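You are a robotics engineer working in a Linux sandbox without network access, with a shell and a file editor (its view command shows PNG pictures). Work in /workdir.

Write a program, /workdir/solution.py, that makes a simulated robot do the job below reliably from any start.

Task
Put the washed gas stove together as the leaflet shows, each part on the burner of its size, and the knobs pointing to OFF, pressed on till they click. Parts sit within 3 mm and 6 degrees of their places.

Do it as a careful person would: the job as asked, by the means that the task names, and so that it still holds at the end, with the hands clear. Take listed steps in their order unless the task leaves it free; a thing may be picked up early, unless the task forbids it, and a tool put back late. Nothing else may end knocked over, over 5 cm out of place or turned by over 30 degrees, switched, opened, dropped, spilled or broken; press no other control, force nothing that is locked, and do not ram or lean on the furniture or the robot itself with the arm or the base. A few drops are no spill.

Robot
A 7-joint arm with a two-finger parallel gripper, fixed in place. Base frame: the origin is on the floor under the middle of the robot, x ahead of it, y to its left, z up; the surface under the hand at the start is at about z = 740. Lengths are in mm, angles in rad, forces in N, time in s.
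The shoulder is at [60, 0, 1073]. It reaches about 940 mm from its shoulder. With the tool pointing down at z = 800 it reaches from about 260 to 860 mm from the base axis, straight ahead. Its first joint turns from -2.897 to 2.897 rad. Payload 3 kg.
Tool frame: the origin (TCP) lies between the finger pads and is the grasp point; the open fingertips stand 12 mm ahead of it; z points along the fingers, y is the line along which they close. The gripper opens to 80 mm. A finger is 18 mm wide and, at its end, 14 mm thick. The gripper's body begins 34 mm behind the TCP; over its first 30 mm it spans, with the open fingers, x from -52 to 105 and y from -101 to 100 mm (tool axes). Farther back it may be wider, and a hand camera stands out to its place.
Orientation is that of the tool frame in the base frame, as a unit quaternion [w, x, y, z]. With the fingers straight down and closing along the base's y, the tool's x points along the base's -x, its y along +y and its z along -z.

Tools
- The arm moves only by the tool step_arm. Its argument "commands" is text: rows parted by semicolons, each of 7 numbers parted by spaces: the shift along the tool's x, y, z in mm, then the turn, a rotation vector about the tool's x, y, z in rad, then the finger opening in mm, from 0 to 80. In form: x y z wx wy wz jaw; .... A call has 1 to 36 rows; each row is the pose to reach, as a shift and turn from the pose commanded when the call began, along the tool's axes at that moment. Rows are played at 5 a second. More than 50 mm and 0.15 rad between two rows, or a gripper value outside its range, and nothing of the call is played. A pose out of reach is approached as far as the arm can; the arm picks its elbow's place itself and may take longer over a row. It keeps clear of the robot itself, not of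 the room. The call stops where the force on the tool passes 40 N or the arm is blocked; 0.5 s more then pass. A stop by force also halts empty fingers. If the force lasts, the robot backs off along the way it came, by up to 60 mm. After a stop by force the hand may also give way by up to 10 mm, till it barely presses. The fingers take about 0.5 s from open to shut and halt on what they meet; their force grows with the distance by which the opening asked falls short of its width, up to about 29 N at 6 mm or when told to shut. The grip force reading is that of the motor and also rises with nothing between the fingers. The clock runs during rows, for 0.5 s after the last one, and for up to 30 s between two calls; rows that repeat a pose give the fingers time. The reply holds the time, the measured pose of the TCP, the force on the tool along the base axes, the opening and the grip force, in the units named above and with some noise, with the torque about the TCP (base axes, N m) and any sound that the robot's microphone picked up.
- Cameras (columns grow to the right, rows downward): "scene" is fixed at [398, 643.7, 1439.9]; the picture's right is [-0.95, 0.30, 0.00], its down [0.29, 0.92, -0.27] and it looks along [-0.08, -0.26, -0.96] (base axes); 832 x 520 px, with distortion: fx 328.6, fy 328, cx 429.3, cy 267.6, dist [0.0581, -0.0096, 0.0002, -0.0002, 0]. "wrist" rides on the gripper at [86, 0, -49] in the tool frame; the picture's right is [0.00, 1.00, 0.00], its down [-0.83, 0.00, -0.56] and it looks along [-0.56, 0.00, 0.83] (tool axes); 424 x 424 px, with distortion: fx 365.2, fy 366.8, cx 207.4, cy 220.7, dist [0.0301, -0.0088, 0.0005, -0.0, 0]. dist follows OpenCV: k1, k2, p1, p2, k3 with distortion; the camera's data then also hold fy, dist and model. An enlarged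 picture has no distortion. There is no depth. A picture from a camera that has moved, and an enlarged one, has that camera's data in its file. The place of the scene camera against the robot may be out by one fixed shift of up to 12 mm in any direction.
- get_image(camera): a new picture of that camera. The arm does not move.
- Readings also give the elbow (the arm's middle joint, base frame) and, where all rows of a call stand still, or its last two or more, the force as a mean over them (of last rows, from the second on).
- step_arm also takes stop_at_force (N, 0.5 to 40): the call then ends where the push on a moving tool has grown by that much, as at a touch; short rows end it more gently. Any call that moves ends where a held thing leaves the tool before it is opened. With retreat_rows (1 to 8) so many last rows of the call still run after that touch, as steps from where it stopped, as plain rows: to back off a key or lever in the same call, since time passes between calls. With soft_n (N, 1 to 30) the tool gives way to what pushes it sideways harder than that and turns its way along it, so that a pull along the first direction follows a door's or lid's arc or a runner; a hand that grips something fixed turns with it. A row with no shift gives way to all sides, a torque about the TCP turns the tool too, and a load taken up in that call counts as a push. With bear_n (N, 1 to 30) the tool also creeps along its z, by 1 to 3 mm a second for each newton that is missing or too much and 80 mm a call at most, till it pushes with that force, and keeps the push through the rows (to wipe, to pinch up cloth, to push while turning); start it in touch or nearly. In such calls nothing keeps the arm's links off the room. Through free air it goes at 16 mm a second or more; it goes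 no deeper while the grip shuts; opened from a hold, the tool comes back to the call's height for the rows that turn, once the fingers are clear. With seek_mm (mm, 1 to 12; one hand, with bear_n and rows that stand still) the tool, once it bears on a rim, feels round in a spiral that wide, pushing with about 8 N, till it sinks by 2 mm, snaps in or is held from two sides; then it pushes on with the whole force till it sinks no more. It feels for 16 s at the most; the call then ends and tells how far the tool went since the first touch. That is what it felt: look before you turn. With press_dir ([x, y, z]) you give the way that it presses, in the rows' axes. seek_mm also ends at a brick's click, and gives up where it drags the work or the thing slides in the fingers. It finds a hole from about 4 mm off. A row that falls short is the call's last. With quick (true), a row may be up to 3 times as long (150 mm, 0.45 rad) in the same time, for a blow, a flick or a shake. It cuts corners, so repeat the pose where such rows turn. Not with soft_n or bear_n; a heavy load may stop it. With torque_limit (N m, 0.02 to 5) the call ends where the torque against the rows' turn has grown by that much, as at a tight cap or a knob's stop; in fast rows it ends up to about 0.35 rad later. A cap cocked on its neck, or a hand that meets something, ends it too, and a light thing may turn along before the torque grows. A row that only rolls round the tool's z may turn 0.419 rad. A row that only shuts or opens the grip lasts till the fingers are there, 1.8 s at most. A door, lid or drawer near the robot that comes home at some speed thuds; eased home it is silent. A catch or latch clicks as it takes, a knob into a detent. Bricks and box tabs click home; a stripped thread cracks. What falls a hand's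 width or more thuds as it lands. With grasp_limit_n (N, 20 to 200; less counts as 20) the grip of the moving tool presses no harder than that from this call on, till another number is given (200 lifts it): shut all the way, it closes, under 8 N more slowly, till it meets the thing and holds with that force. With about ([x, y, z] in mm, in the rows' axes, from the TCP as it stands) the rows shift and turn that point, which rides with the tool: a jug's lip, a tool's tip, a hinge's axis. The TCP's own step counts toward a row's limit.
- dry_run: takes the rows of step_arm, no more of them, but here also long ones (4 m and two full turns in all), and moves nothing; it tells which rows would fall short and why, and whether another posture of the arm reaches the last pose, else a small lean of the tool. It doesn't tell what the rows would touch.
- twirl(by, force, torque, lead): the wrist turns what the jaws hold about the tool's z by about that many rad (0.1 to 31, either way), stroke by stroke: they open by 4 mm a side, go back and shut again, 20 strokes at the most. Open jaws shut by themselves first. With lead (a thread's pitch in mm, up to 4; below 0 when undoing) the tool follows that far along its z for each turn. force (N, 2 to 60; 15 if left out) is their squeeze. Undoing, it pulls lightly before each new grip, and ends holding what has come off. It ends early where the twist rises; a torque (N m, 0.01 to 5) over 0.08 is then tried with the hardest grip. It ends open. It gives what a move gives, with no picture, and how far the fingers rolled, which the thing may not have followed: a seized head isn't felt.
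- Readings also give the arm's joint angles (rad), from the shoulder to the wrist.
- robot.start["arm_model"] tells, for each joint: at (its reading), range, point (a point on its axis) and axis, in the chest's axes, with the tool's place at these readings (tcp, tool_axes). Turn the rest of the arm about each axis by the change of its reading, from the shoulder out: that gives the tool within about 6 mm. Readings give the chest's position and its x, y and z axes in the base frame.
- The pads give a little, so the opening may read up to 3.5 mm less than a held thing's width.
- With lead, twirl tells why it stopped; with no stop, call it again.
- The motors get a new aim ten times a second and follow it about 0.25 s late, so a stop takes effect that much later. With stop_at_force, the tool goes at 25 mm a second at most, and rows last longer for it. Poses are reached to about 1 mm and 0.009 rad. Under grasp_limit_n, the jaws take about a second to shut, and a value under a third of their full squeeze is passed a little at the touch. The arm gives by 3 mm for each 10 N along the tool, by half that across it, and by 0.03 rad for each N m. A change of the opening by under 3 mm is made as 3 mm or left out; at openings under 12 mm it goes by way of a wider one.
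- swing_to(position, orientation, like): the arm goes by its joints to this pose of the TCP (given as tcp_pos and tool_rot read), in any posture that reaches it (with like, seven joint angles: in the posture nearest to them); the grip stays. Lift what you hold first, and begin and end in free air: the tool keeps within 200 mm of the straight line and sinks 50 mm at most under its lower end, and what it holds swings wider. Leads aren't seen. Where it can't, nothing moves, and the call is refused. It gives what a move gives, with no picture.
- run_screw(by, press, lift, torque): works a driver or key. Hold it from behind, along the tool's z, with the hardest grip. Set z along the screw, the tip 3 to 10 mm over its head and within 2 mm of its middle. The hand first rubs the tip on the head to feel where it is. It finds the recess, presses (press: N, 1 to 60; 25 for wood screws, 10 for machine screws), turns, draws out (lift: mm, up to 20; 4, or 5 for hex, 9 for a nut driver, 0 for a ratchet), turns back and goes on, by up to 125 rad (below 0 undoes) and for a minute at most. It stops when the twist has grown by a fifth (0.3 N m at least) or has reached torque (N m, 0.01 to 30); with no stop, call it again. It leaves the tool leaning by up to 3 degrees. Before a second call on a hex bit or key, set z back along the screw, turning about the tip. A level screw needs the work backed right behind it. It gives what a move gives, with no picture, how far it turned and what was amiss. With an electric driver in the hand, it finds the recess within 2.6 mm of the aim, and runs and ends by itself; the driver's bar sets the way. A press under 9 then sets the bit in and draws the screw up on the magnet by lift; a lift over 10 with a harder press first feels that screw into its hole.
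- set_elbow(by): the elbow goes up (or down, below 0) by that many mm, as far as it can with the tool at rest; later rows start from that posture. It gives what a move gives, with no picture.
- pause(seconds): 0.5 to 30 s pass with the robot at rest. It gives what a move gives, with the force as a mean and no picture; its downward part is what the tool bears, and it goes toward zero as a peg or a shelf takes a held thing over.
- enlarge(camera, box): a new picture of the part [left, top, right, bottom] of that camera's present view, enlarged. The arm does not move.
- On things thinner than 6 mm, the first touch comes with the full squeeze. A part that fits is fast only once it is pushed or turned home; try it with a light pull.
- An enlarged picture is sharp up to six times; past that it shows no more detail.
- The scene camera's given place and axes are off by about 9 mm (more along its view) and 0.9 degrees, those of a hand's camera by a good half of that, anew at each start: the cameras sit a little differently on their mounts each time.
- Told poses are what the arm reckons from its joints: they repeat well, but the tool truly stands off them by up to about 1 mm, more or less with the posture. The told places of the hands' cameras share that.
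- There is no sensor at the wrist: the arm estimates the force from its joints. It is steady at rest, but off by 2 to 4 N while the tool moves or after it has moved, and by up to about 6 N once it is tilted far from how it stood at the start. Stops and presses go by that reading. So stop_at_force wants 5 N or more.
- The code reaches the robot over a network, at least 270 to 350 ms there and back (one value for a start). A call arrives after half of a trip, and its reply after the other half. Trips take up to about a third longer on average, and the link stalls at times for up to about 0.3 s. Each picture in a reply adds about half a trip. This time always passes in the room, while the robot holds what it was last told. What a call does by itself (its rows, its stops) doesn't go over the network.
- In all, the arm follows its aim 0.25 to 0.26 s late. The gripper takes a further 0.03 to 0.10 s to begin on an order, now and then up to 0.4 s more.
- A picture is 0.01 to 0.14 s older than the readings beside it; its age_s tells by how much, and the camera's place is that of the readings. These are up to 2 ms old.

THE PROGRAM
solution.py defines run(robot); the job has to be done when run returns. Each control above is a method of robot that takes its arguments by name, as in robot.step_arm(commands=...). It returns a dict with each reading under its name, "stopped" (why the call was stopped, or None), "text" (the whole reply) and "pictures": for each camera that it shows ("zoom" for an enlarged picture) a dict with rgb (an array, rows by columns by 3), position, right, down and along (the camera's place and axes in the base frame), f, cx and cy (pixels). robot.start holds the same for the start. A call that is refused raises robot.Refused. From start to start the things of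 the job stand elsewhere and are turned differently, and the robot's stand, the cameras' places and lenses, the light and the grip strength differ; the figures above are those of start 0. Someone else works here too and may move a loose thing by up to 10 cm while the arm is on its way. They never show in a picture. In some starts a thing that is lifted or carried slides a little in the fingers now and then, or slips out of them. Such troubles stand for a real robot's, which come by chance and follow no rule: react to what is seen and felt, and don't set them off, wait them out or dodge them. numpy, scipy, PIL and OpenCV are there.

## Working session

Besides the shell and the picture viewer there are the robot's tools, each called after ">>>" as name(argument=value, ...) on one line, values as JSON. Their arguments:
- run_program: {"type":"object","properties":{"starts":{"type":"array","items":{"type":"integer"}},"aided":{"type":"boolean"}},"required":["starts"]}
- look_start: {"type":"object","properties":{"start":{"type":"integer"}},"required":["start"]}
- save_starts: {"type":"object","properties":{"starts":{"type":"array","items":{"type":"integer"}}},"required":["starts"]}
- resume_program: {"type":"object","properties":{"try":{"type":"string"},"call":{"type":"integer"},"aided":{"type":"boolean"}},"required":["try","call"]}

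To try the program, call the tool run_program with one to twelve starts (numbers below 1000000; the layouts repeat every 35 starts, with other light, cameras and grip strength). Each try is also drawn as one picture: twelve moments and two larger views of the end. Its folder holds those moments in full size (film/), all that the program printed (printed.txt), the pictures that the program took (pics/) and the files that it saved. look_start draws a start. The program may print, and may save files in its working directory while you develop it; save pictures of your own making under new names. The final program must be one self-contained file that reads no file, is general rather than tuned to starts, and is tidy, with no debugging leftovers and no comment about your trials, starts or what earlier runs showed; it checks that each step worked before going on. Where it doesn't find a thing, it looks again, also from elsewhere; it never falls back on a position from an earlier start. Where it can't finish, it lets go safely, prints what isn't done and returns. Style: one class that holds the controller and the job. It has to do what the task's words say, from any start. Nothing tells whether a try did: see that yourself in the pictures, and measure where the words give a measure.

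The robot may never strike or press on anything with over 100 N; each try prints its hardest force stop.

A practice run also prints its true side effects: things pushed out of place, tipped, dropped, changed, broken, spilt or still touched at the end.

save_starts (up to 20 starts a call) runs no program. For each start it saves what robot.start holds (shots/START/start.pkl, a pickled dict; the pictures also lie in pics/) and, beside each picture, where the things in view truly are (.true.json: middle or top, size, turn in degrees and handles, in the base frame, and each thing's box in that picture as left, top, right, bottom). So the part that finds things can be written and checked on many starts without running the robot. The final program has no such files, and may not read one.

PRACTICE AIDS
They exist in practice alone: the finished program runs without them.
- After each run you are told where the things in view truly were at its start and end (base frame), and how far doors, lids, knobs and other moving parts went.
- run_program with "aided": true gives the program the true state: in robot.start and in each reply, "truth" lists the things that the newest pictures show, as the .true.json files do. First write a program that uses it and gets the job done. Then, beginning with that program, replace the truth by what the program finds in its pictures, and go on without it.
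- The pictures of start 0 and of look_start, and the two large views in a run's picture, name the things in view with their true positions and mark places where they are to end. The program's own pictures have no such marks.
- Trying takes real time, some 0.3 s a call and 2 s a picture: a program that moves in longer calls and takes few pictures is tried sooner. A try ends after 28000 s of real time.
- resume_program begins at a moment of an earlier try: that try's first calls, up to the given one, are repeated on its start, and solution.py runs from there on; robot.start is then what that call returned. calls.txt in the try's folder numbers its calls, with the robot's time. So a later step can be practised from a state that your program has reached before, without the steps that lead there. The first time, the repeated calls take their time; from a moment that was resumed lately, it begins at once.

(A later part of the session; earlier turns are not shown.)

View /workdir/runs/057_start208/film.png

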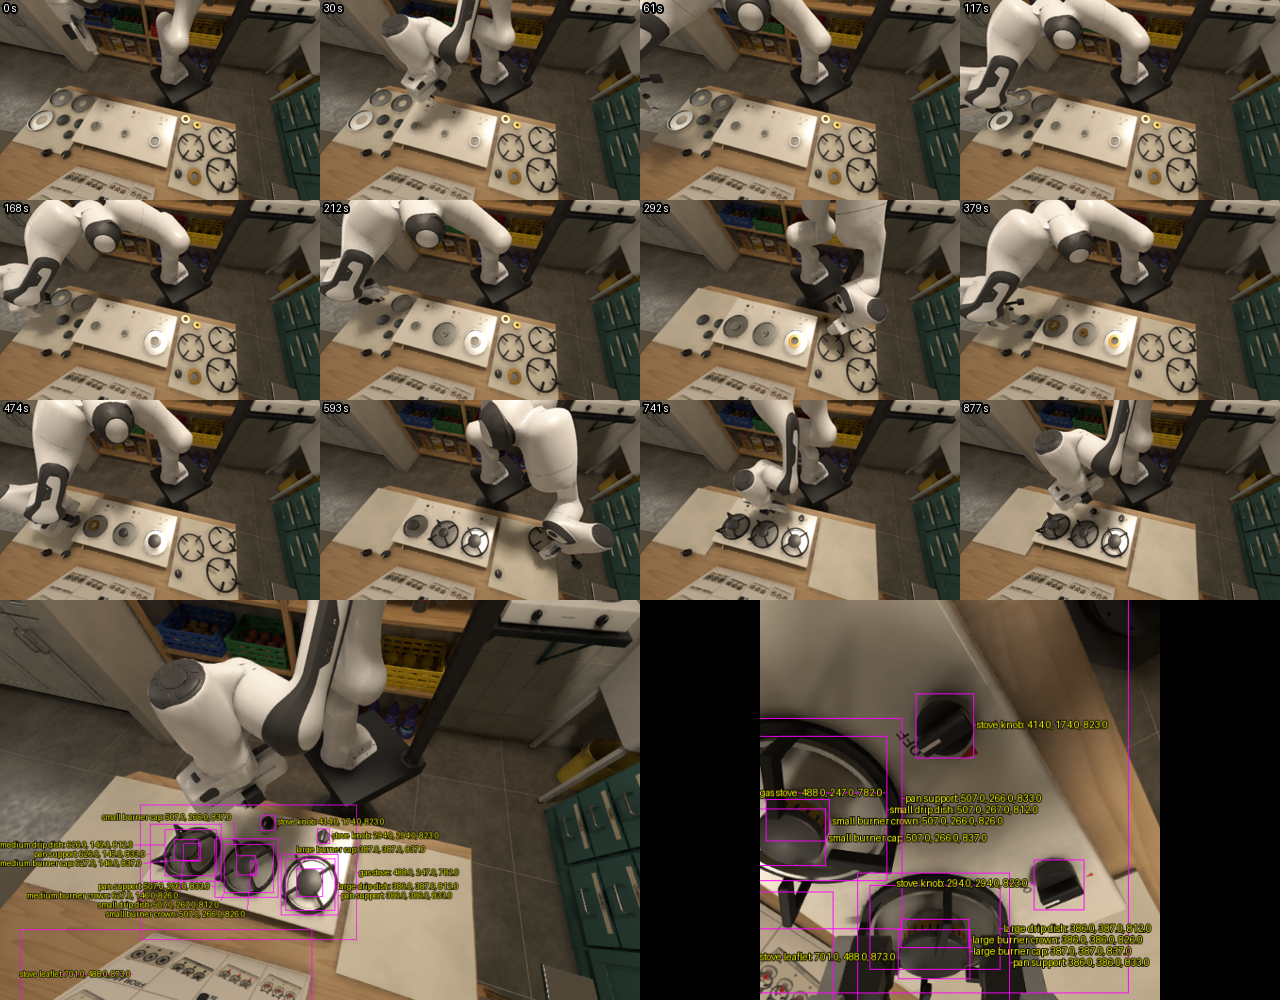

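```bash
cd /workdir && cat tmp/mc.py && cat tmp/chk41.py | cut -c1-200 | head -40; grep get_image runs/057_start208/calls.txt | tail -6; ls runs/057_start208 runs/057_start208/pics | tail -12
```

```text
import sys,cv2,glob,numpy as np
run=sys.argv[1]; want=[int(a) for a in sys.argv[3:]]
calls=[int(l.split()[0]) for l in open(f'runs/{run}/calls.txt') if 'get_image' in l]
fs=sorted(glob.glob(f'runs/{run}/pics/*_wrist.png'))[1:]
assert len(fs)==len(calls)
ims=[]
for c,f in zip(calls,fs):
    if c in want:
        im=cv2.imread(f); cv2.putText(im,f'call {c}',(5,20),0,0.7,(0,255,255),2); ims.append(im)
while len(ims)%4: ims.append(np.zeros_like(ims[0]))
cv2.imwrite(sys.argv[2],np.vstack([np.hstack(ims[k:k+4]) for k in range(0,len(ims),4)]))
import numpy as np
# stove (x,y,yaw); then large dish,crown,cap; small ...; medium ...; supports (x,y,yaw) x3; knobs (x,y,yaw) x3
D={
167:((488,318,-45),[(387,456),(386,456),(385,456),(506,337),(507,336),(506,336),(627,217),(626,216),(626,216)],[(506,336,-136),(626,216,-135),(387,457,-45)],[(414,245,-45),(535,124,-45),(294,365,-45)]
173:((488,248,-45),[(386,387),(386,386),(386,387),(506,267),(506,266),(507,266),(626,146),(627,145),(627,145)],[(626,147,-135),(507,267,-46),(386,386,45)],[(414,174,-45),(294,294,-45),(535,54,-45)]),
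145:((417,318,-45),[(316,457),(315,457),(315,456),(436,337),(436,337),(436,338),(557,217),(556,217),(557,216)],[(435,336,45),(556,217,-135),(316,457,-46)],[(223,365,-45),(344,245,-45),(464,124,-45)]),
146:((453,283,-45),[(352,422),(350,421),(350,421),(472,302),(471,301),(472,301),(592,181),(591,181),(591,181)],[(471,301,-135),(592,181,-134),(350,422,45)],[(379,209,-45),(259,330,-45),(499,89,-45)]),
147:((470,-70,-90),[(496,100),(496,100),(496,100),(496,-70),(496,-70),(496,-71),(496,-240),(496,-240),(496,-240)],[(495,-70,-180),(496,-241,-90),(495,99,0)],[(366,-70,-90),(366,-240,-90),(366,100,-90)
148:((411,305,-45),[(309,444),(309,443),(309,443),(429,325),(430,324),(429,324),(551,205),(551,204),(551,204)],[(429,324,-134),(551,204,-134),(308,443,46)],[(338,231,-45),(459,112,-45),(217,350,-45)])
149:((488,78,-90),[(515,249),(515,248),(515,248),(515,78),(515,78),(515,78),(514,-92),(513,-92),(514,-93)],[(514,-92,0),(515,77,-90),(516,248,0)],[(385,249,-90),(383,-91,-90),(384,79,-90)]),
150:((401,370,-45),[(301,509),(300,510),(300,510),(419,389),(420,389),(420,389),(539,268),(539,268),(539,268)],[(420,389,44),(540,268,-135),(300,509,45)],[(327,297,-45),(446,176,-45),(208,419,-45)]),
151:((417,318,-45),[(316,457),(315,457),(315,457),(435,336),(435,336),(436,336),(557,217),(556,216),(556,215)],[(315,457,-135),(435,336,-45),(556,217,-45)],[(344,245,-45),(223,365,-45),(464,124,-45)])
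152:((417,389,-45),[(315,529),(315,528),(314,528),(436,408),(436,407),(436,407),(557,287),(556,287),(557,287)],[(436,408,-135),(556,287,-135),(315,528,45)],[(223,436,-45),(344,315,-45),(464,195,-45)])
153:((470,-170,-90),[(496,1),(496,0),(496,0),(496,-170),(496,-170),(495,-170),(496,-340),(496,-341),(496,-340)],[(496,-1,-180),(496,-340,180),(496,-171,-90)],[(366,-170,-90),(366,-340,-90),(366,0,-90)
154:((470,80,-90),[(497,251),(496,250),(496,250),(497,80),(497,80),(497,79),(496,-90),(496,-91),(496,-90)],[(496,251,0),(496,80,-90),(496,-90,0)],[(366,250,-90),(366,80,-90),(366,-90,-90)]),
}
for s,((x,y,yaw),sized,sup,kn) in D.items():
    k=np.array(kn)[:,:2].astype(float)
    a=np.radians(yaw); r=np.array([np.cos(a),np.sin(a)])
    k=k[np.argsort(k@r)]; r=(k[2]-k[0])/np.linalg.norm(k[2]-k[0])   # the stems give the yaw more finely than the rounded figure
    b=np.array([-r[1],r[0]]); o=np.array([x,y])+26*b
    B=[o-170*r,o,o+170*r]
    e=[np.linalg.norm(np.array(p)-B[i//3]) for i,p in enumerate(sized)]
    si=[int(np.argmin([np.linalg.norm(np.array(p[:2])-c) for c in B])) for p in sup]
    es=[np.linalg.norm(np.array(p[:2])-B[i]) for p,i in zip(sup,si)]
    ek=[np.linalg.norm(p-(c-130*b)) for p,c in zip(k,B)]
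    t=[abs((p[2]-yaw+45)%90-45) for p in sup]+[abs(p[2]-yaw) for p in kn]
    print(s,'worst mm: sized %.1f supports %.1f knobs %.1f; worst turn %d deg; supports on'%(max(e),max(es),max(ek),max(t)),sorted(si))
319 851.7 s get_image
321 855.6 s get_image
323 859.5 s get_image
325 865.2 s get_image
327 869.6 s get_image
329 874.6 s get_image
362_wrist.json
362_wrist.png
364_wrist.json
364_wrist.png
366_wrist.json
366_wrist.png
368_wrist.json
368_wrist.png
371_wrist.json
371_wrist.png
373_wrist.json
373_wrist.png
```

```bash
cd /workdir && python tmp/mc.py 057_start208 tmp/m208.png 323 325 327 329 && cat > tmp/chk57.py <<'E'
src=open('tmp/chk41.py').read()
import numpy as np
D={
204:((470,80,-90),[(496,250),(496,250),(496,250),(496,81),(496,80),(496,80),(496,-89),(496,-91),(496,-91)],[(496,250,1),(496,-90,-90),(496,80,0)],[(366,250,-90),(366,80,-90),(366,-90,-90)]),
205:((417,389,-45),[(316,528),(315,527),(314,528),(436,408),(436,407),(436,408),(555,286),(556,287),(556,286)],[(316,528,-135),(556,287,-135),(436,407,45)],[(344,315,-45),(464,195,-45),(223,436,-45)]),
206:((520,30,-90),[(546,200),(546,200),(546,200),(547,30),(547,30),(547,30),(547,-140),(547,-140),(547,-140)],[(546,201,180),(547,-140,0),(546,30,1)],[(416,-140,-90),(416,30,-90),(416,200,-90)]),
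207:((417,389,-45),[(315,528),(316,528),(315,528),(436,407),(436,408),(435,408),(556,288),(556,287),(556,287)],[(316,527,-135),(436,408,-45),(556,287,45)],[(464,195,-45),(344,315,-45),(223,436,-45)]),
208:((488,247,-45),[(386,387),(386,386),(387,387),(507,267),(507,266),(507,266),(626,145),(627,146),(627,146)],[(626,145,-134),(507,266,-45),(386,386,45)],[(294,294,-45),(414,174,-45)]),
209:((427,392,-45),[(327,531),(326,532),(326,532),(446,411),(446,411),(446,410),(565,290),(565,289),(566,290)],[(446,410,-135),(566,289,-136),(328,532,45)],[(472,198,-46),(353,319,-45),(234,440,-46)]),
210:((417,389,-45),[(315,529),(315,527),(315,528),(436,408),(436,407),(435,408),(556,288),(556,287),(555,287)],[(315,527,-136),(556,288,-135),(436,408,45)],[(223,436,-45),(344,315,-45),(464,195,-45)]),
211:((434,400,-44),[(330,538),(330,537),(330,537),(452,418),(451,419),(452,418),(573,300),(574,299),(574,300)],[(330,538,-135),(452,418,-45),(573,299,-44)],[(482,207,-44),(361,325,-44),(239,444,-44)]),
212:((417,318,-45),[(315,457),(315,457),(314,457),(436,336),(436,337),(436,338),(557,217),(557,217),(557,217)],[(437,338,-135),(556,217,-135),(316,457,45)],[(464,124,-45),(344,245,-45),(223,365,-45)]),
213:((413,308,-44),[(310,445),(309,445),(309,446),(431,327),(431,327),(431,326),(553,208),(553,208),(553,208)],[(431,326,-134),(554,207,-134),(309,445,46)],[(340,234,-44),(462,115,-44),(219,353,-44)]),
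214:((417,318,-45),[(316,457),(315,457),(315,457),(436,337),(436,337),(436,336),(556,217),(555,217),(555,217)],[(436,337,-135),(556,217,-134),(315,456,45)],[(464,124,-45),(223,365,-45),(344,245,-45)]),
215:((417,318,-45),[(315,457),(315,457),(314,457),(436,337),(436,337),(436,337),(557,217),(556,217),(556,217)],[(315,457,-135),(557,217,-135),(436,337,-45)],[(344,245,-45),(223,365,-45),(464,125,-45)]),
}
exec(src[src.index('for s,((x'):].replace('k[2]','k[-1]'))
E
python tmp/chk57.py
```

```text
204 worst mm: sized 1.0 supports 0.0 knobs 0.0; worst turn 1 deg; supports on [0, 1, 2]
205 worst mm: sized 1.3 supports 0.9 knobs 0.7; worst turn 0 deg; supports on [0, 1, 2]
206 worst mm: sized 1.0 supports 1.0 knobs 0.0; worst turn 1 deg; supports on [0, 1, 2]
207 worst mm: sized 0.9 supports 1.0 knobs 0.7; worst turn 0 deg; supports on [0, 1, 2]
208 worst mm: sized 1.7 supports 0.9 knobs 0.7; worst turn 1 deg; supports on [0, 1, 2]
209 worst mm: sized 1.6 supports 1.8 knobs 0.5; worst turn 1 deg; supports on [0, 1, 2]
210 worst mm: sized 1.4 supports 0.9 knobs 0.7; worst turn 1 deg; supports on [0, 1, 2]
211 worst mm: sized 1.2 supports 1.3 knobs 1.1; worst turn 1 deg; supports on [0, 1, 2]
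212 worst mm: sized 1.7 supports 2.3 knobs 0.8; worst turn 0 deg; supports on [0, 1, 2]
213 worst mm: sized 0.9 supports 1.5 knobs 0.4; worst turn 0 deg; supports on [0, 1, 2]
214 worst mm: sized 1.0 supports 0.9 knobs 0.8; worst turn 1 deg; supports on [0, 1, 2]
215 worst mm: sized 1.3 supports 1.3 knobs 0.8; worst turn 0 deg; supports on [0, 1, 2]
```

View /workdir/tmp/m208.png

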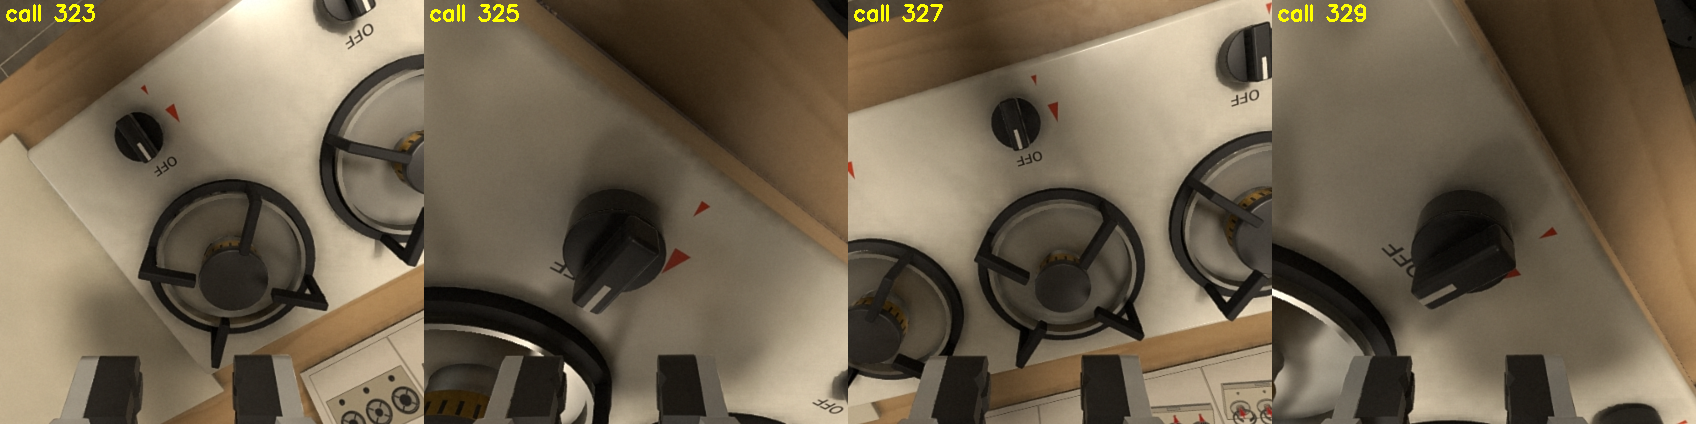

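>>> run_program(starts=[216,217,218,219,220,221,222,223,224,225,226,227])

```text
start 216: the program ran to its end; ended at 933 s after 346 calls; force stops 0; side effects: none; picture: runs/058_start216/film.png
truly, at the start (base frame, mm): gas stove middle [453.0, 283.0, 782.0], turned -45.0 degrees; large drip dish middle [875.0, -54.0, 754.0], turned -45.0 degrees; large burner crown middle [258.0, 654.0, 758.0], turned -45.0 degrees; large burner cap middle [767.0, 11.0, 755.0], turned -45.0 degrees; pan support middle [14.0, 594.0, 775.0], turned -45.0 degrees; small drip dish middle [765.0, -164.0, 754.0], turned -45.0 degrees; small burner crown middle [67.0, 477.0, 758.0], turned -45.0 degrees; small burner cap middle [757.0, 120.0, 755.0], turned -45.0 degrees; pan support middle [191.0, 537.0, 775.0], turned -30.0 degrees; medium drip dish middle [610.0, -76.0, 754.0], turned -157.0 degrees; medium burner crown middle [129.0, 419.0, 758.0], turned -45.0 degrees; medium burner cap middle [693.0, 71.0, 755.0], turned -45.0 degrees; pan support middle [134.0, 714.0, 775.0], turned -15.0 degrees; stove knob middle [344.0, 606.0, 761.0], turned -136.0 degrees; stove knob middle [934.0, 53.0, 761.0], turned 100.0 degrees; stove knob middle [817.0, 220.0, 758.0], turned 56.0 degrees
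truly, at the end (base frame, mm): gas stove middle [453.0, 283.0, 782.0], turned -45.0 degrees; large drip dish middle [351.0, 422.0, 812.0], turned -159.0 degrees; large burner crown middle [350.0, 421.0, 826.0], turned -90.0 degrees; large burner cap middle [350.0, 421.0, 837.0], turned 15.0 degrees; pan support middle [471.0, 301.0, 833.0], turned -135.0 degrees; small drip dish middle [471.0, 301.0, 812.0], turned -126.0 degrees; small burner crown middle [472.0, 301.0, 826.0], turned -120.0 degrees; small burner cap middle [471.0, 301.0, 837.0], turned -89.0 degrees; pan support middle [591.0, 181.0, 833.0], turned -135.0 degrees; medium drip dish middle [591.0, 182.0, 812.0], turned 164.0 degrees; medium burner crown middle [592.0, 181.0, 826.0], turned -60.0 degrees; medium burner cap middle [592.0, 180.0, 837.0], turned -90.0 degrees; pan support middle [351.0, 422.0, 833.0], turned 45.0 degrees; stove knob middle [379.0, 209.0, 823.0], turned -45.0 degrees; stove knob middle [259.0, 329.0, 823.0], turned -45.0 degrees; stove knob middle [499.0, 89.0, 823.0], turned -45.0 degrees
The stove is put together.

start 217: the program ran to its end; ended at 1256 s after 456 calls; force stops 0; side effects: none; picture: runs/058_start217/film.png
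truly, at the start (base frame, mm): gas stove middle [470.0, -70.0, 782.0], turned -90.0 degrees; large drip dish middle [530.0, -607.0, 754.0], turned -90.0 degrees; large burner crown middle [595.0, 330.0, 758.0], turned -90.0 degrees; large burner cap middle [500.0, -485.0, 755.0], turned -90.0 degrees; pan support middle [380.0, 460.0, 775.0], turned -90.0 degrees; small drip dish middle [348.0, -612.0, 754.0], turned -124.0 degrees; small burner crown middle [335.0, 340.0, 758.0], turned -90.0 degrees; small burner cap middle [570.0, -400.0, 755.0], turned -90.0 degrees; pan support middle [465.0, 295.0, 775.0], turned -75.0 degrees; medium drip dish middle [370.0, -445.0, 754.0], turned -90.0 degrees; medium burner crown middle [337.0, 255.0, 758.0], turned -90.0 degrees; medium burner cap middle [490.0, -390.0, 755.0], turned -90.0 degrees; pan support middle [550.0, 460.0, 775.0], turned -60.0 degrees; stove knob middle [615.0, 234.0, 761.0], turned 161.0 degrees; stove knob middle [678.0, -503.0, 759.0], turned 142.0 degrees; stove knob middle [653.0, -370.0, 761.0], turned 32.0 degrees
truly, at the end (base frame, mm): gas stove middle [470.0, -70.0, 782.0], turned -90.0 degrees; large drip dish middle [497.0, 100.0, 812.0], turned -6.0 degrees; large burner crown middle [496.0, 99.0, 826.0], turned -90.0 degrees; large burner cap middle [496.0, 100.0, 837.0], turned 179.0 degrees; pan support middle [497.0, -71.0, 833.0], turned -180.0 degrees; small drip dish middle [497.0, -71.0, 812.0], turned 154.0 degrees; small burner crown middle [497.0, -70.0, 826.0], turned -121.0 degrees; small burner cap middle [496.0, -71.0, 837.0], turned 141.0 degrees; pan support middle [497.0, -241.0, 833.0], turned 180.0 degrees; medium drip dish middle [497.0, -240.0, 812.0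], turned -108.0 degrees; medium burner crown middle [496.0, -240.0, 826.0], turned 180.0 degrees; medium burner cap middle [495.0, -240.0, 837.0], turned -85.0 degrees; pan support middle [496.0, 100.0, 833.0], turned 0.0 degrees; stove knob middle [366.0, -70.0, 823.0], turned -90.0 degrees; stove knob middle [366.0, -240.0, 823.0], turned -90.0 degrees; stove knob middle [366.0, 100.0, 823.0], turned -90.0 degrees
The stove is put together.

start 218: the program ran to its end; ended at 906 s after 329 calls; force stops 0; side effects: none; picture: runs/058_start218/film.png
truly, at the start (base frame, mm): gas stove middle [411.0, 305.0, 782.0], turned -45.0 degrees; large drip dish middle [839.0, -19.0, 754.0], turned -45.0 degrees; large burner crown middle [223.0, 689.0, 758.0], turned -45.0 degrees; large burner cap middle [732.0, 46.0, 755.0], turned -45.0 degrees; pan support middle [-21.0, 629.0, 775.0], turned -45.0 degrees; small drip dish middle [730.0, -129.0, 754.0], turned -45.0 degrees; small burner crown middle [32.0, 513.0, 758.0], turned -45.0 degrees; small burner cap middle [708.0, 162.0, 755.0], turned 122.0 degrees; pan support middle [156.0, 573.0, 775.0], turned -30.0 degrees; medium drip dish middle [600.0, -6.0, 754.0], turned -150.0 degrees; medium burner crown middle [93.0, 454.0, 758.0], turned -45.0 degrees; medium burner cap middle [658.0, 106.0, 755.0], turned -45.0 degrees; pan support middle [99.0, 750.0, 775.0], turned -15.0 degrees; stove knob middle [279.0, 626.0, 761.0], turned -45.0 degrees; stove knob middle [841.0, 197.0, 758.0], turned 49.0 degrees; stove knob middle [773.0, 136.0, 761.0], turned 169.0 degrees
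truly, at the end (base frame, mm): gas stove middle [411.0, 305.0, 782.0], turned -45.0 degrees; large drip dish middle [309.0, 444.0, 812.0], turned -144.0 degrees; large burner crown middle [308.0, 443.0, 826.0], turned -90.0 degrees; large burner cap middle [308.0, 442.0, 837.0], turned 15.0 degrees; pan support middle [430.0, 324.0, 833.0], turned -134.0 degrees; small drip dish middle [430.0, 324.0, 812.0], turned -120.0 degrees; small burner crown middle [430.0, 324.0, 826.0], turned -120.0 degrees; small burner cap middle [430.0, 324.0, 837.0], turned 77.0 degrees; pan support middle [551.0, 204.0, 833.0], turned -134.0 degrees; medium drip dish middle [552.0, 204.0, 812.0], turned -141.0 degrees; medium burner crown middle [551.0, 204.0, 826.0], turned -120.0 degrees; medium burner cap middle [551.0, 204.0, 837.0], turned -75.0 degrees; pan support middle [309.0, 443.0, 833.0], turned 46.0 degrees; stove knob middle [338.0, 231.0, 823.0], turned -44.0 degrees; stove knob middle [459.0, 112.0, 823.0], turned -45.0 degrees; stove knob middle [217.0, 350.0, 823.0], turned -44.0 degrees
The stove is put together.

start 219: the program ran to its end; ended at 854 s after 312 calls; force stops 0; side effects: none; picture: runs/058_start219/film.png
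truly, at the start (base frame, mm): gas stove middle [488.0, 78.0, 782.0], turned -90.0 degrees; large drip dish middle [530.0, -457.0, 754.0], turned -90.0 degrees; large burner crown middle [597.0, 475.0, 758.0], turned -92.0 degrees; large burner cap middle [488.0, -340.0, 755.0], turned 77.0 degrees; pan support middle [387.0, 613.0, 775.0], turned -92.0 degrees; small drip dish middle [375.0, -457.0, 754.0], turned -90.0 degrees; small burner crown middle [318.0, 478.0, 758.0], turned -108.0 degrees; small burner cap middle [570.0, -250.0, 755.0], turned -90.0 degrees; pan support middle [465.0, 444.0, 775.0], turned -77.0 degrees; medium drip dish middle [370.0, -295.0, 754.0], turned -90.0 degrees; medium burner crown middle [325.0, 409.0, 758.0], turned -93.0 degrees; medium burner cap middle [490.0, -240.0, 755.0], turned -90.0 degrees; pan support middle [556.0, 606.0, 775.0], turned -62.0 degrees; stove knob middle [588.0, 390.0, 761.0], turned -92.0 degrees; stove knob middle [666.0, -220.0, 761.0], turned 164.0 degrees; stove knob middle [659.0, -405.0, 761.0], turned 168.0 degrees
truly, at the end (base frame, mm): gas stove middle [488.0, 78.0, 782.0], turned -90.0 degrees; large drip dish middle [516.0, 249.0, 812.0], turned 9.0 degrees; large burner crown middle [516.0, 248.0, 826.0], turned -93.0 degrees; large burner cap middle [515.0, 248.0, 837.0], turned 167.0 degrees; pan support middle [515.0, 248.0, 833.0], turned 179.0 degrees; small drip dish middle [515.0, 77.0, 812.0], turned -164.0 degrees; small burner crown middle [514.0, 79.0, 826.0], turned -154.0 degrees; small burner cap middle [514.0, 79.0, 837.0], turned -90.0 degrees; pan support middle [515.0, 78.0, 833.0], turned -91.0 degrees; medium drip dish middle [514.0, -92.0, 812.0], turned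 -114.0 degrees; medium burner crown middle [513.0, -92.0, 826.0], turned 146.0 degrees; medium burner cap middle [513.0, -93.0, 837.0], turned -90.0 degrees; pan support middle [513.0, -91.0, 833.0], turned 0.0 degrees; stove knob middle [385.0, 249.0, 823.0], turned -90.0 degrees; stove knob middle [383.0, -91.0, 823.0], turned -91.0 degrees; stove knob middle [384.0, 79.0, 823.0], turned -90.0 degrees
The stove is put together.

start 220: the program ran to its end; ended at 1222 s after 457 calls; force stops 0; side effects: none; picture: runs/058_start220/film.png
truly, at the start (base frame, mm): gas stove middle [401.0, 370.0, 782.0], turned -45.0 degrees; large drip dish middle [839.0, 52.0, 754.0], turned -45.0 degrees; large burner crown middle [223.0, 760.0, 758.0], turned -45.0 degrees; large burner cap middle [732.0, 117.0, 755.0], turned -45.0 degrees; pan support middle [-21.0, 700.0, 775.0], turned -45.0 degrees; small drip dish middle [730.0, -58.0, 754.0], turned -45.0 degrees; small burner crown middle [3.0, 549.0, 754.0], turned -99.0 degrees; small burner cap middle [742.0, 209.0, 755.0], turned 54.0 degrees; pan support middle [156.0, 643.0, 775.0], turned -30.0 degrees; medium drip dish middle [612.0, 53.0, 754.0], turned -45.0 degrees; medium burner crown middle [93.0, 525.0, 758.0], turned -45.0 degrees; medium burner cap middle [658.0, 177.0, 755.0], turned -45.0 degrees; pan support middle [99.0, 820.0, 775.0], turned -15.0 degrees; stove knob middle [279.0, 697.0, 761.0], turned -45.0 degrees; stove knob middle [874.0, 206.0, 761.0], turned 13.0 degrees; stove knob middle [753.0, 352.0, 753.0], turned 68.0 degrees
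truly, at the end (base frame, mm): gas stove middle [401.0, 370.0, 782.0], turned -45.0 degrees; large drip dish middle [301.0, 511.0, 812.0], turned 54.0 degrees; large burner crown middle [300.0, 510.0, 826.0], turned -105.0 degrees; large burner cap middle [300.0, 510.0, 837.0], turned -90.0 degrees; pan support middle [420.0, 388.0, 833.0], turned 45.0 degrees; small drip dish middle [420.0, 390.0, 812.0], turned -136.0 degrees; small burner crown middle [419.0, 388.0, 826.0], turned -126.0 degrees; small burner cap middle [419.0, 389.0, 837.0], turned 9.0 degrees; pan support middle [539.0, 267.0, 833.0], turned -135.0 degrees; medium drip dish middle [539.0, 268.0, 812.0], turned -42.0 degrees; medium burner crown middle [539.0, 268.0, 826.0], turned -90.0 degrees; medium burner cap middle [539.0, 267.0, 837.0], turned -90.0 degrees; pan support middle [301.0, 510.0, 833.0], turned 45.0 degrees; stove knob middle [208.0, 418.0, 823.0], turned -45.0 degrees; stove knob middle [327.0, 297.0, 823.0], turned -45.0 degrees; stove knob middle [446.0, 176.0, 823.0], turned -46.0 degrees
The stove is put together.

start 221: the program ran to its end; ended at 938 s after 338 calls; force stops 0; side effects: none; picture: runs/058_start221/film.png
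truly, at the start (base frame, mm): gas stove middle [417.0, 318.0, 782.0], turned -45.0 degrees; large drip dish middle [864.0, 2.0, 754.0], turned -31.0 degrees; large burner crown middle [223.0, 689.0, 758.0], turned -45.0 degrees; large burner cap middle [732.0, 46.0, 755.0], turned -45.0 degrees; pan support middle [-21.0, 629.0, 775.0], turned -45.0 degrees; small drip dish middle [692.0, -142.0, 754.0], turned 140.0 degrees; small burner crown middle [32.0, 513.0, 758.0], turned -45.0 degrees; small burner cap middle [721.0, 156.0, 755.0], turned -45.0 degrees; pan support middle [155.0, 573.0, 775.0], turned -30.0 degrees; medium drip dish middle [612.0, -18.0, 754.0], turned -45.0 degrees; medium burner crown middle [93.0, 454.0, 758.0], turned -45.0 degrees; medium burner cap middle [658.0, 106.0, 755.0], turned -45.0 degrees; pan support middle [99.0, 750.0, 775.0], turned -15.0 degrees; stove knob middle [289.0, 639.0, 761.0], turned 177.0 degrees; stove knob middle [904.0, 126.0, 759.0], turned 120.0 degrees; stove knob middle [839.0, 191.0, 759.0], turned -20.0 degrees
truly, at the end (base frame, mm): gas stove middle [417.0, 318.0, 782.0], turned -45.0 degrees; large drip dish middle [315.0, 458.0, 812.0], turned 90.0 degrees; large burner crown middle [315.0, 456.0, 826.0], turned -46.0 degrees; large burner cap middle [315.0, 457.0, 837.0], turned -75.0 degrees; pan support middle [436.0, 338.0, 833.0], turned -135.0 degrees; small drip dish middle [435.0, 338.0, 812.0], turned 61.0 degrees; small burner crown middle [435.0, 336.0, 826.0], turned -121.0 degrees; small burner cap middle [436.0, 337.0, 837.0], turned -90.0 degrees; pan support middle [556.0, 218.0, 833.0], turned -135.0 degrees; medium drip dish middle [556.0, 217.0, 812.0], turned -64.0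 degrees; medium burner crown middle [556.0, 217.0, 826.0], turned -120.0 degrees; medium burner cap middle [555.0, 218.0, 837.0], turned -90.0 degrees; pan support middle [315.0, 458.0, 833.0], turned 45.0 degrees; stove knob middle [344.0, 245.0, 823.0], turned -45.0 degrees; stove knob middle [223.0, 365.0, 823.0], turned -45.0 degrees; stove knob middle [464.0, 125.0, 823.0], turned -45.0 degrees
The stove is put together.

start 222: the program ran to its end; ended at 1007 s after 376 calls; force stops 0; side effects: none; picture: runs/058_start222/film.png
truly, at the start (base frame, mm): gas stove middle [417.0, 389.0, 782.0], turned -45.0 degrees; large drip dish middle [839.0, 52.0, 754.0], turned -45.0 degrees; large burner crown middle [223.0, 760.0, 758.0], turned -45.0 degrees; large burner cap middle [732.0, 117.0, 755.0], turned -45.0 degrees; pan support middle [-21.0, 700.0, 775.0], turned -45.0 degrees; small drip dish middle [730.0, -58.0, 754.0], turned -45.0 degrees; small burner crown middle [19.0, 555.0, 758.0], turned -165.0 degrees; small burner cap middle [721.0, 226.0, 755.0], turned -45.0 degrees; pan support middle [156.0, 643.0, 775.0], turned -30.0 degrees; medium drip dish middle [612.0, 53.0, 754.0], turned -45.0 degrees; medium burner crown middle [93.0, 525.0, 758.0], turned -45.0 degrees; medium burner cap middle [658.0, 177.0, 755.0], turned -45.0 degrees; pan support middle [99.0, 820.0, 775.0], turned -15.0 degrees; stove knob middle [314.0, 714.0, 761.0], turned -86.0 degrees; stove knob middle [880.0, 144.0, 761.0], turned -141.0 degrees; stove knob middle [824.0, 192.0, 761.0], turned -162.0 degrees
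truly, at the end (base frame, mm): gas stove middle [417.0, 389.0, 782.0], turned -45.0 degrees; large drip dish middle [316.0, 527.0, 812.0], turned -144.0 degrees; large burner crown middle [316.0, 528.0, 826.0], turned -105.0 degrees; large burner cap middle [316.0, 528.0, 837.0], turned -77.0 degrees; pan support middle [316.0, 527.0, 833.0], turned -135.0 degrees; small drip dish middle [436.0, 408.0, 812.0], turned -135.0 degrees; small burner crown middle [436.0, 407.0, 826.0], turned 169.0 degrees; small burner cap middle [436.0, 407.0, 837.0], turned -90.0 degrees; pan support middle [556.0, 287.0, 833.0], turned -135.0 degrees; medium drip dish middle [556.0, 287.0, 812.0], turned -78.0 degrees; medium burner crown middle [556.0, 287.0, 826.0], turned -151.0 degrees; medium burner cap middle [557.0, 286.0, 837.0], turned -90.0 degrees; pan support middle [436.0, 407.0, 833.0], turned 46.0 degrees; stove knob middle [223.0, 436.0, 823.0], turned -45.0 degrees; stove knob middle [464.0, 195.0, 823.0], turned -45.0 degrees; stove knob middle [344.0, 315.0, 823.0], turned -45.0 degrees
The stove is put together.

start 223: the program ran to its end; ended at 1008 s after 374 calls; force stops 0; side effects: none; picture: runs/058_start223/film.png
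truly, at the start (base frame, mm): gas stove middle [470.0, -170.0, 782.0], turned -90.0 degrees; large drip dish middle [530.0, -707.0, 754.0], turned -90.0 degrees; large burner crown middle [595.0, 230.0, 758.0], turned -90.0 degrees; large burner cap middle [500.0, -585.0, 755.0], turned -90.0 degrees; pan support middle [380.0, 360.0, 775.0], turned -90.0 degrees; small drip dish middle [375.0, -707.0, 754.0], turned -90.0 degrees; small burner crown middle [313.0, 239.0, 758.0], turned -15.0 degrees; small burner cap middle [570.0, -473.0, 755.0], turned 2.0 degrees; pan support middle [465.0, 195.0, 775.0], turned -75.0 degrees; medium drip dish middle [345.0, -540.0, 754.0], turned -92.0 degrees; medium burner crown middle [337.0, 155.0, 758.0], turned -90.0 degrees; medium burner cap middle [476.0, -477.0, 755.0], turned -170.0 degrees; pan support middle [550.0, 360.0, 775.0], turned -60.0 degrees; stove knob middle [590.0, 145.0, 761.0], turned -90.0 degrees; stove knob middle [678.0, -593.0, 759.0], turned -106.0 degrees; stove knob middle [600.0, -547.0, 761.0], turned -69.0 degrees
truly, at the end (base frame, mm): gas stove middle [470.0, -170.0, 782.0], turned -90.0 degrees; large drip dish middle [497.0, 0.0, 812.0], turned -114.0 degrees; large burner crown middle [497.0, 0.0, 826.0], turned -31.0 degrees; large burner cap middle [496.0, 0.0, 837.0], turned -139.0 degrees; pan support middle [497.0, -171.0, 833.0], turned -180.0 degrees; small drip dish middle [496.0, -170.0, 812.0], turned 171.0 degrees; small burner crown middle [496.0, -170.0, 826.0], turned -30.0 degrees; small burner cap middle [496.0, -170.0, 837.0], turned 3.0 degrees; pan support middle [496.0, -340.0, 833.0], turned -180.0 degrees; medium drip dish middle [497.0, -340.0, 812.0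], turned -138.0 degrees; medium burner crown middle [496.0, -340.0, 826.0], turned -180.0 degrees; medium burner cap middle [496.0, -340.0, 837.0], turned 145.0 degrees; pan support middle [497.0, 1.0, 833.0], turned -90.0 degrees; stove knob middle [366.0, 0.0, 823.0], turned -90.0 degrees; stove knob middle [366.0, -340.0, 823.0], turned -90.0 degrees; stove knob middle [366.0, -170.0, 823.0], turned -90.0 degrees
The stove is put together.

start 224: the program ran to its end; ended at 891 s after 325 calls; force stops 0; side effects: none; picture: runs/058_start224/film.png
truly, at the start (base frame, mm): gas stove middle [470.0, 80.0, 782.0], turned -90.0 degrees; large drip dish middle [530.0, -457.0, 754.0], turned -90.0 degrees; large burner crown middle [595.0, 480.0, 758.0], turned -90.0 degrees; large burner cap middle [500.0, -335.0, 755.0], turned -90.0 degrees; pan support middle [380.0, 610.0, 775.0], turned -90.0 degrees; small drip dish middle [375.0, -457.0, 754.0], turned -90.0 degrees; small burner crown middle [315.0, 493.0, 758.0], turned -39.0 degrees; small burner cap middle [570.0, -250.0, 755.0], turned -90.0 degrees; pan support middle [465.0, 445.0, 775.0], turned -75.0 degrees; medium drip dish middle [369.0, -311.0, 754.0], turned -1.0 degrees; medium burner crown middle [337.0, 405.0, 758.0], turned -90.0 degrees; medium burner cap middle [490.0, -240.0, 755.0], turned -90.0 degrees; pan support middle [550.0, 610.0, 775.0], turned -60.0 degrees; stove knob middle [590.0, 395.0, 761.0], turned -90.0 degrees; stove knob middle [684.0, -372.0, 758.0], turned -16.0 degrees; stove knob middle [682.0, -268.0, 758.0], turned 144.0 degrees
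truly, at the end (base frame, mm): gas stove middle [470.0, 80.0, 782.0], turned -90.0 degrees; large drip dish middle [496.0, 250.0, 812.0], turned 9.0 degrees; large burner crown middle [496.0, 250.0, 826.0], turned -75.0 degrees; large burner cap middle [496.0, 251.0, 837.0], turned 0.0 degrees; pan support middle [496.0, 79.0, 833.0], turned 0.0 degrees; small drip dish middle [497.0, 81.0, 812.0], turned -171.0 degrees; small burner crown middle [496.0, 80.0, 826.0], turned -114.0 degrees; small burner cap middle [496.0, 81.0, 837.0], turned -75.0 degrees; pan support middle [497.0, -91.0, 833.0], turned -90.0 degrees; medium drip dish middle [496.0, -90.0, 812.0], turned -57.0 degrees; medium burner crown middle [496.0, -91.0, 826.0], turned 180.0 degrees; medium burner cap middle [497.0, -91.0, 837.0], turned -90.0 degrees; pan support middle [497.0, 250.0, 833.0], turned 0.0 degrees; stove knob middle [366.0, 250.0, 823.0], turned -90.0 degrees; stove knob middle [366.0, -90.0, 823.0], turned -90.0 degrees; stove knob middle [366.0, 80.0, 823.0], turned -90.0 degrees
The stove is put together.

start 225: the program ran to its end; ended at 940 s after 339 calls; force stops 0; side effects: none; picture: runs/058_start225/film.png
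truly, at the start (base frame, mm): gas stove middle [470.0, 80.0, 782.0], turned -90.0 degrees; large drip dish middle [530.0, -457.0, 754.0], turned -90.0 degrees; large burner crown middle [595.0, 475.0, 758.0], turned -92.0 degrees; large burner cap middle [500.0, -335.0, 755.0], turned -90.0 degrees; pan support middle [384.0, 611.0, 775.0], turned -92.0 degrees; small drip dish middle [375.0, -457.0, 754.0], turned -90.0 degrees; small burner crown middle [336.0, 492.0, 758.0], turned -92.0 degrees; small burner cap middle [570.0, -250.0, 755.0], turned -90.0 degrees; pan support middle [464.0, 443.0, 775.0], turned -77.0 degrees; medium drip dish middle [344.0, -304.0, 754.0], turned -81.0 degrees; medium burner crown middle [335.0, 407.0, 758.0], turned -92.0 degrees; medium burner cap middle [490.0, -240.0, 755.0], turned -90.0 degrees; pan support middle [554.0, 606.0, 775.0], turned -62.0 degrees; stove knob middle [622.0, 411.0, 761.0], turned -94.0 degrees; stove knob middle [682.0, -224.0, 758.0], turned -90.0 degrees; stove knob middle [719.0, -443.0, 753.0], turned 144.0 degrees
truly, at the end (base frame, mm): gas stove middle [470.0, 80.0, 782.0], turned -90.0 degrees; large drip dish middle [495.0, 252.0, 812.0], turned -88.0 degrees; large burner crown middle [496.0, 250.0, 826.0], turned -77.0 degrees; large burner cap middle [496.0, 251.0, 837.0], turned 0.0 degrees; pan support middle [496.0, -89.0, 833.0], turned -1.0 degrees; small drip dish middle [497.0, 81.0, 812.0], turned -173.0 degrees; small burner crown middle [496.0, 80.0, 826.0], turned -107.0 degrees; small burner cap middle [495.0, 81.0, 837.0], turned -90.0 degrees; pan support middle [497.0, 80.0, 833.0], turned -90.0 degrees; medium drip dish middle [496.0, -89.0, 812.0], turned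 -113.0 degrees; medium burner crown middle [496.0, -90.0, 826.0], turned 178.0 degrees; medium burner cap middle [496.0, -90.0, 837.0], turned -89.0 degrees; pan support middle [495.0, 250.0, 833.0], turned 0.0 degrees; stove knob middle [366.0, 250.0, 823.0], turned -90.0 degrees; stove knob middle [366.0, 80.0, 823.0], turned -90.0 degrees; stove knob middle [366.0, -90.0, 823.0], turned -89.0 degrees
The stove is put together.

start 226: the program ran to its end; ended at 937 s after 337 calls; force stops 0; side effects: none; picture: runs/058_start226/film.png
truly, at the start (base frame, mm): gas stove middle [453.0, 283.0, 782.0], turned -45.0 degrees; large drip dish middle [875.0, -54.0, 754.0], turned -45.0 degrees; large burner crown middle [258.0, 654.0, 758.0], turned -45.0 degrees; large burner cap middle [767.0, 11.0, 755.0], turned -45.0 degrees; pan support middle [14.0, 594.0, 775.0], turned -45.0 degrees; small drip dish middle [765.0, -164.0, 754.0], turned -45.0 degrees; small burner crown middle [67.0, 477.0, 758.0], turned -45.0 degrees; small burner cap middle [757.0, 120.0, 755.0], turned -45.0 degrees; pan support middle [191.0, 537.0, 775.0], turned -30.0 degrees; medium drip dish middle [623.0, -86.0, 754.0], turned 140.0 degrees; medium burner crown middle [105.0, 391.0, 758.0], turned 15.0 degrees; medium burner cap middle [682.0, 58.0, 755.0], turned 46.0 degrees; pan support middle [134.0, 714.0, 775.0], turned -15.0 degrees; stove knob middle [352.0, 607.0, 761.0], turned 166.0 degrees; stove knob middle [824.0, 161.0, 761.0], turned 57.0 degrees; stove knob middle [817.0, 74.0, 761.0], turned -60.0 degrees
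truly, at the end (base frame, mm): gas stove middle [453.0, 283.0, 782.0], turned -45.0 degrees; large drip dish middle [351.0, 422.0, 812.0], turned 81.0 degrees; large burner crown middle [351.0, 422.0, 826.0], turned -91.0 degrees; large burner cap middle [351.0, 422.0, 837.0], turned -95.0 degrees; pan support middle [471.0, 302.0, 833.0], turned -135.0 degrees; small drip dish middle [471.0, 301.0, 812.0], turned -126.0 degrees; small burner crown middle [471.0, 301.0, 826.0], turned -121.0 degrees; small burner cap middle [472.0, 301.0, 837.0], turned -45.0 degrees; pan support middle [590.0, 181.0, 833.0], turned -45.0 degrees; medium drip dish middle [592.0, 181.0, 812.0], turned 102.0 degrees; medium burner crown middle [592.0, 181.0, 826.0], turned -93.0 degrees; medium burner cap middle [591.0, 181.0, 837.0], turned 16.0 degrees; pan support middle [351.0, 422.0, 833.0], turned 45.0 degrees; stove knob middle [379.0, 209.0, 823.0], turned -45.0 degrees; stove knob middle [259.0, 329.0, 823.0], turned -45.0 degrees; stove knob middle [499.0, 89.0, 823.0], turned -45.0 degrees
The stove is put together.

start 227: the program ran to its end; ended at 846 s after 320 calls; force stops 0; side effects: none; picture: runs/058_start227/film.png
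truly, at the start (base frame, mm): gas stove middle [417.0, 318.0, 782.0], turned -45.0 degrees; large drip dish middle [839.0, -19.0, 754.0], turned -45.0 degrees; large burner crown middle [223.0, 689.0, 758.0], turned -45.0 degrees; large burner cap middle [732.0, 46.0, 755.0], turned -45.0 degrees; pan support middle [-21.0, 629.0, 775.0], turned -45.0 degrees; small drip dish middle [730.0, -129.0, 754.0], turned -45.0 degrees; small burner crown middle [32.0, 513.0, 758.0], turned -45.0 degrees; small burner cap middle [701.0, 163.0, 755.0], turned 91.0 degrees; pan support middle [156.0, 573.0, 775.0], turned -30.0 degrees; medium drip dish middle [590.0, -36.0, 754.0], turned 155.0 degrees; medium burner crown middle [93.0, 454.0, 758.0], turned -45.0 degrees; medium burner cap middle [639.0, 95.0, 755.0], turned 52.0 degrees; pan support middle [99.0, 750.0, 775.0], turned -15.0 degrees; stove knob middle [279.0, 626.0, 761.0], turned -45.0 degrees; stove knob middle [863.0, 106.0, 761.0], turned -25.0 degrees; stove knob middle [820.0, 166.0, 761.0], turned -80.0 degrees
truly, at the end (base frame, mm): gas stove middle [417.0, 318.0, 782.0], turned -45.0 degrees; large drip dish middle [317.0, 456.0, 812.0], turned -159.0 degrees; large burner crown middle [315.0, 457.0, 826.0], turned -90.0 degrees; large burner cap middle [315.0, 457.0, 837.0], turned 13.0 degrees; pan support middle [436.0, 337.0, 833.0], turned -135.0 degrees; small drip dish middle [436.0, 337.0, 812.0], turned -126.0 degrees; small burner crown middle [435.0, 337.0, 826.0], turned -150.0 degrees; small burner cap middle [436.0, 337.0, 837.0], turned 90.0 degrees; pan support middle [556.0, 216.0, 833.0], turned -135.0 degrees; medium drip dish middle [557.0, 216.0, 812.0], turned 129.0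 degrees; medium burner crown middle [556.0, 217.0, 826.0], turned -120.0 degrees; medium burner cap middle [556.0, 217.0, 837.0], turned 23.0 degrees; pan support middle [316.0, 457.0, 833.0], turned 45.0 degrees; stove knob middle [464.0, 124.0, 823.0], turned -44.0 degrees; stove knob middle [344.0, 245.0, 823.0], turned -45.0 degrees; stove knob middle [223.0, 365.0, 823.0], turned -45.0 degrees
The stove is put together.
```

```bash
cd /workdir && cat > tmp/chk58.py <<'E'
src=open('tmp/chk41.py').read()
import numpy as np
D={
216:((453,283,-45),[(351,422),(350,421),(350,421),(471,301),(472,301),(471,301),(591,182),(592,181),(592,180)],[(471,301,-135),(591,181,-135),(351,422,45)],[(379,209,-45),(259,329,-45),(499,89,-45)]),
217:((470,-70,-90),[(497,100),(496,99),(496,100),(497,-71),(497,-70),(496,-71),(497,-240),(496,-240),(495,-240)],[(497,-71,-180),(497,-241,180),(496,100,0)],[(366,-70,-90),(366,-240,-90),(366,100,-90)]),
218:((411,305,-45),[(309,444),(308,443),(308,442),(430,324),(430,324),(430,324),(552,204),(551,204),(551,204)],[(430,324,-134),(551,204,-134),(309,443,46)],[(338,231,-44),(459,112,-45),(217,350,-44)]),
219:((488,78,-90),[(516,249),(516,248),(515,248),(515,77),(514,79),(514,79),(514,-92),(513,-92),(513,-93)],[(515,248,179),(515,78,-91),(513,-91,0)],[(385,249,-90),(383,-91,-91),(384,79,-90)]),
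220:((401,370,-45),[(301,511),(300,510),(300,510),(420,390),(419,388),(419,389),(539,268),(539,268),(539,267)],[(420,388,45),(539,267,-135),(301,510,45)],[(208,418,-45),(327,297,-45),(446,176,-46)]),
221:((417,318,-45),[(315,458),(315,456),(315,457),(435,338),(435,336),(436,337),(556,217),(556,217),(555,218)],[(436,338,-135),(556,218,-135),(315,458,45)],[(344,245,-45),(223,365,-45),(464,125,-45)]),
222:((417,389,-45),[(316,527),(316,528),(316,528),(436,408),(436,407),(436,407),(556,287),(556,287),(557,286)],[(316,527,-135),(556,287,-135),(436,407,46)],[(223,436,-45),(464,195,-45),(344,315,-45)]),
223:((470,-170,-90),[(497,0),(497,0),(496,0),(496,-170),(496,-170),(496,-170),(497,-340),(496,-340),(496,-340)],[(497,-171,-180),(496,-340,-180),(497,1,-90)],[(366,0,-90),(366,-340,-90),(366,-170,-90)]),
224:((470,80,-90),[(496,250),(496,250),(496,251),(497,81),(496,80),(496,81),(496,-90),(496,-91),(497,-91)],[(496,79,0),(497,-91,-90),(497,250,0)],[(366,250,-90),(366,-90,-90),(366,80,-90)]),
225:((470,80,-90),[(495,252),(496,250),(496,251),(497,81),(496,80),(495,81),(496,-89),(496,-90),(496,-90)],[(496,-89,-1),(497,80,-90),(495,250,0)],[(366,250,-90),(366,80,-90),(366,-90,-89)]),
226:((453,283,-45),[(351,422),(351,422),(351,422),(471,301),(471,301),(472,301),(592,181),(592,181),(591,181)],[(471,302,-135),(590,181,-45),(351,422,45)],[(379,209,-45),(259,329,-45),(499,89,-45)]),
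227:((417,318,-45),[(317,456),(315,457),(315,457),(436,337),(435,337),(436,337),(557,216),(556,217),(556,217)],[(436,337,-135),(556,216,-135),(316,457,45)],[(464,124,-44),(344,245,-45),(223,365,-45)]),
}
exec(src[src.index('for s,((x'):].replace('k[2]','k[-1]'))
E
python tmp/chk58.py; python -c "
import json,glob
f=sorted(glob.glob('runs/058_start217/pics/*_wrist.json'))[40]; print(open(f).read()[:700])"; head -c 600 runs/058_start217/printed.txt
```

```text
216 worst mm: sized 1.3 supports 0.6 knobs 0.7; worst turn 0 deg; supports on [0, 1, 2]
217 worst mm: sized 1.4 supports 1.4 knobs 0.0; worst turn 0 deg; supports on [0, 1, 2]
218 worst mm: sized 1.6 supports 1.0 knobs 0.5; worst turn 1 deg; supports on [0, 1, 2]
219 worst mm: sized 1.5 supports 1.1 knobs 0.4; worst turn 1 deg; supports on [0, 1, 2]
220 worst mm: sized 1.8 supports 0.9 knobs 0.5; worst turn 1 deg; supports on [0, 1, 2]
221 worst mm: sized 1.7 supports 1.7 knobs 0.8; worst turn 0 deg; supports on [0, 1, 2]
222 worst mm: sized 1.8 supports 1.0 knobs 0.7; worst turn 1 deg; supports on [0, 1, 2]
223 worst mm: sized 1.0 supports 1.4 knobs 0.0; worst turn 0 deg; supports on [0, 1, 2]
224 worst mm: sized 1.4 supports 1.4 knobs 0.0; worst turn 0 deg; supports on [0, 1, 2]
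225 worst mm: sized 2.2 supports 1.0 knobs 0.0; worst turn 1 deg; supports on [0, 1, 2]
226 worst mm: sized 0.7 supports 1.6 knobs 0.7; worst turn 0 deg; supports on [0, 1, 2]
227 worst mm: sized 1.9 supports 0.9 knobs 0.8; worst turn 1 deg; supports on [0, 1, 2]
{"position": [686.8, 278.5, 807.9], "right": [-0.4987, -0.8668, 0.0076], "down": [-0.507, 0.2987, 0.8086], "along": [-0.7031, 0.3994, -0.5884], "f": 365.2, "cx": 207.4, "cy": 220.7, "fy": 366.8, "dist": [0.0301, -0.0088, 0.0005, -0.0, 0], "model": "radial", "age_s": 0.077}
The stove is put together.
```

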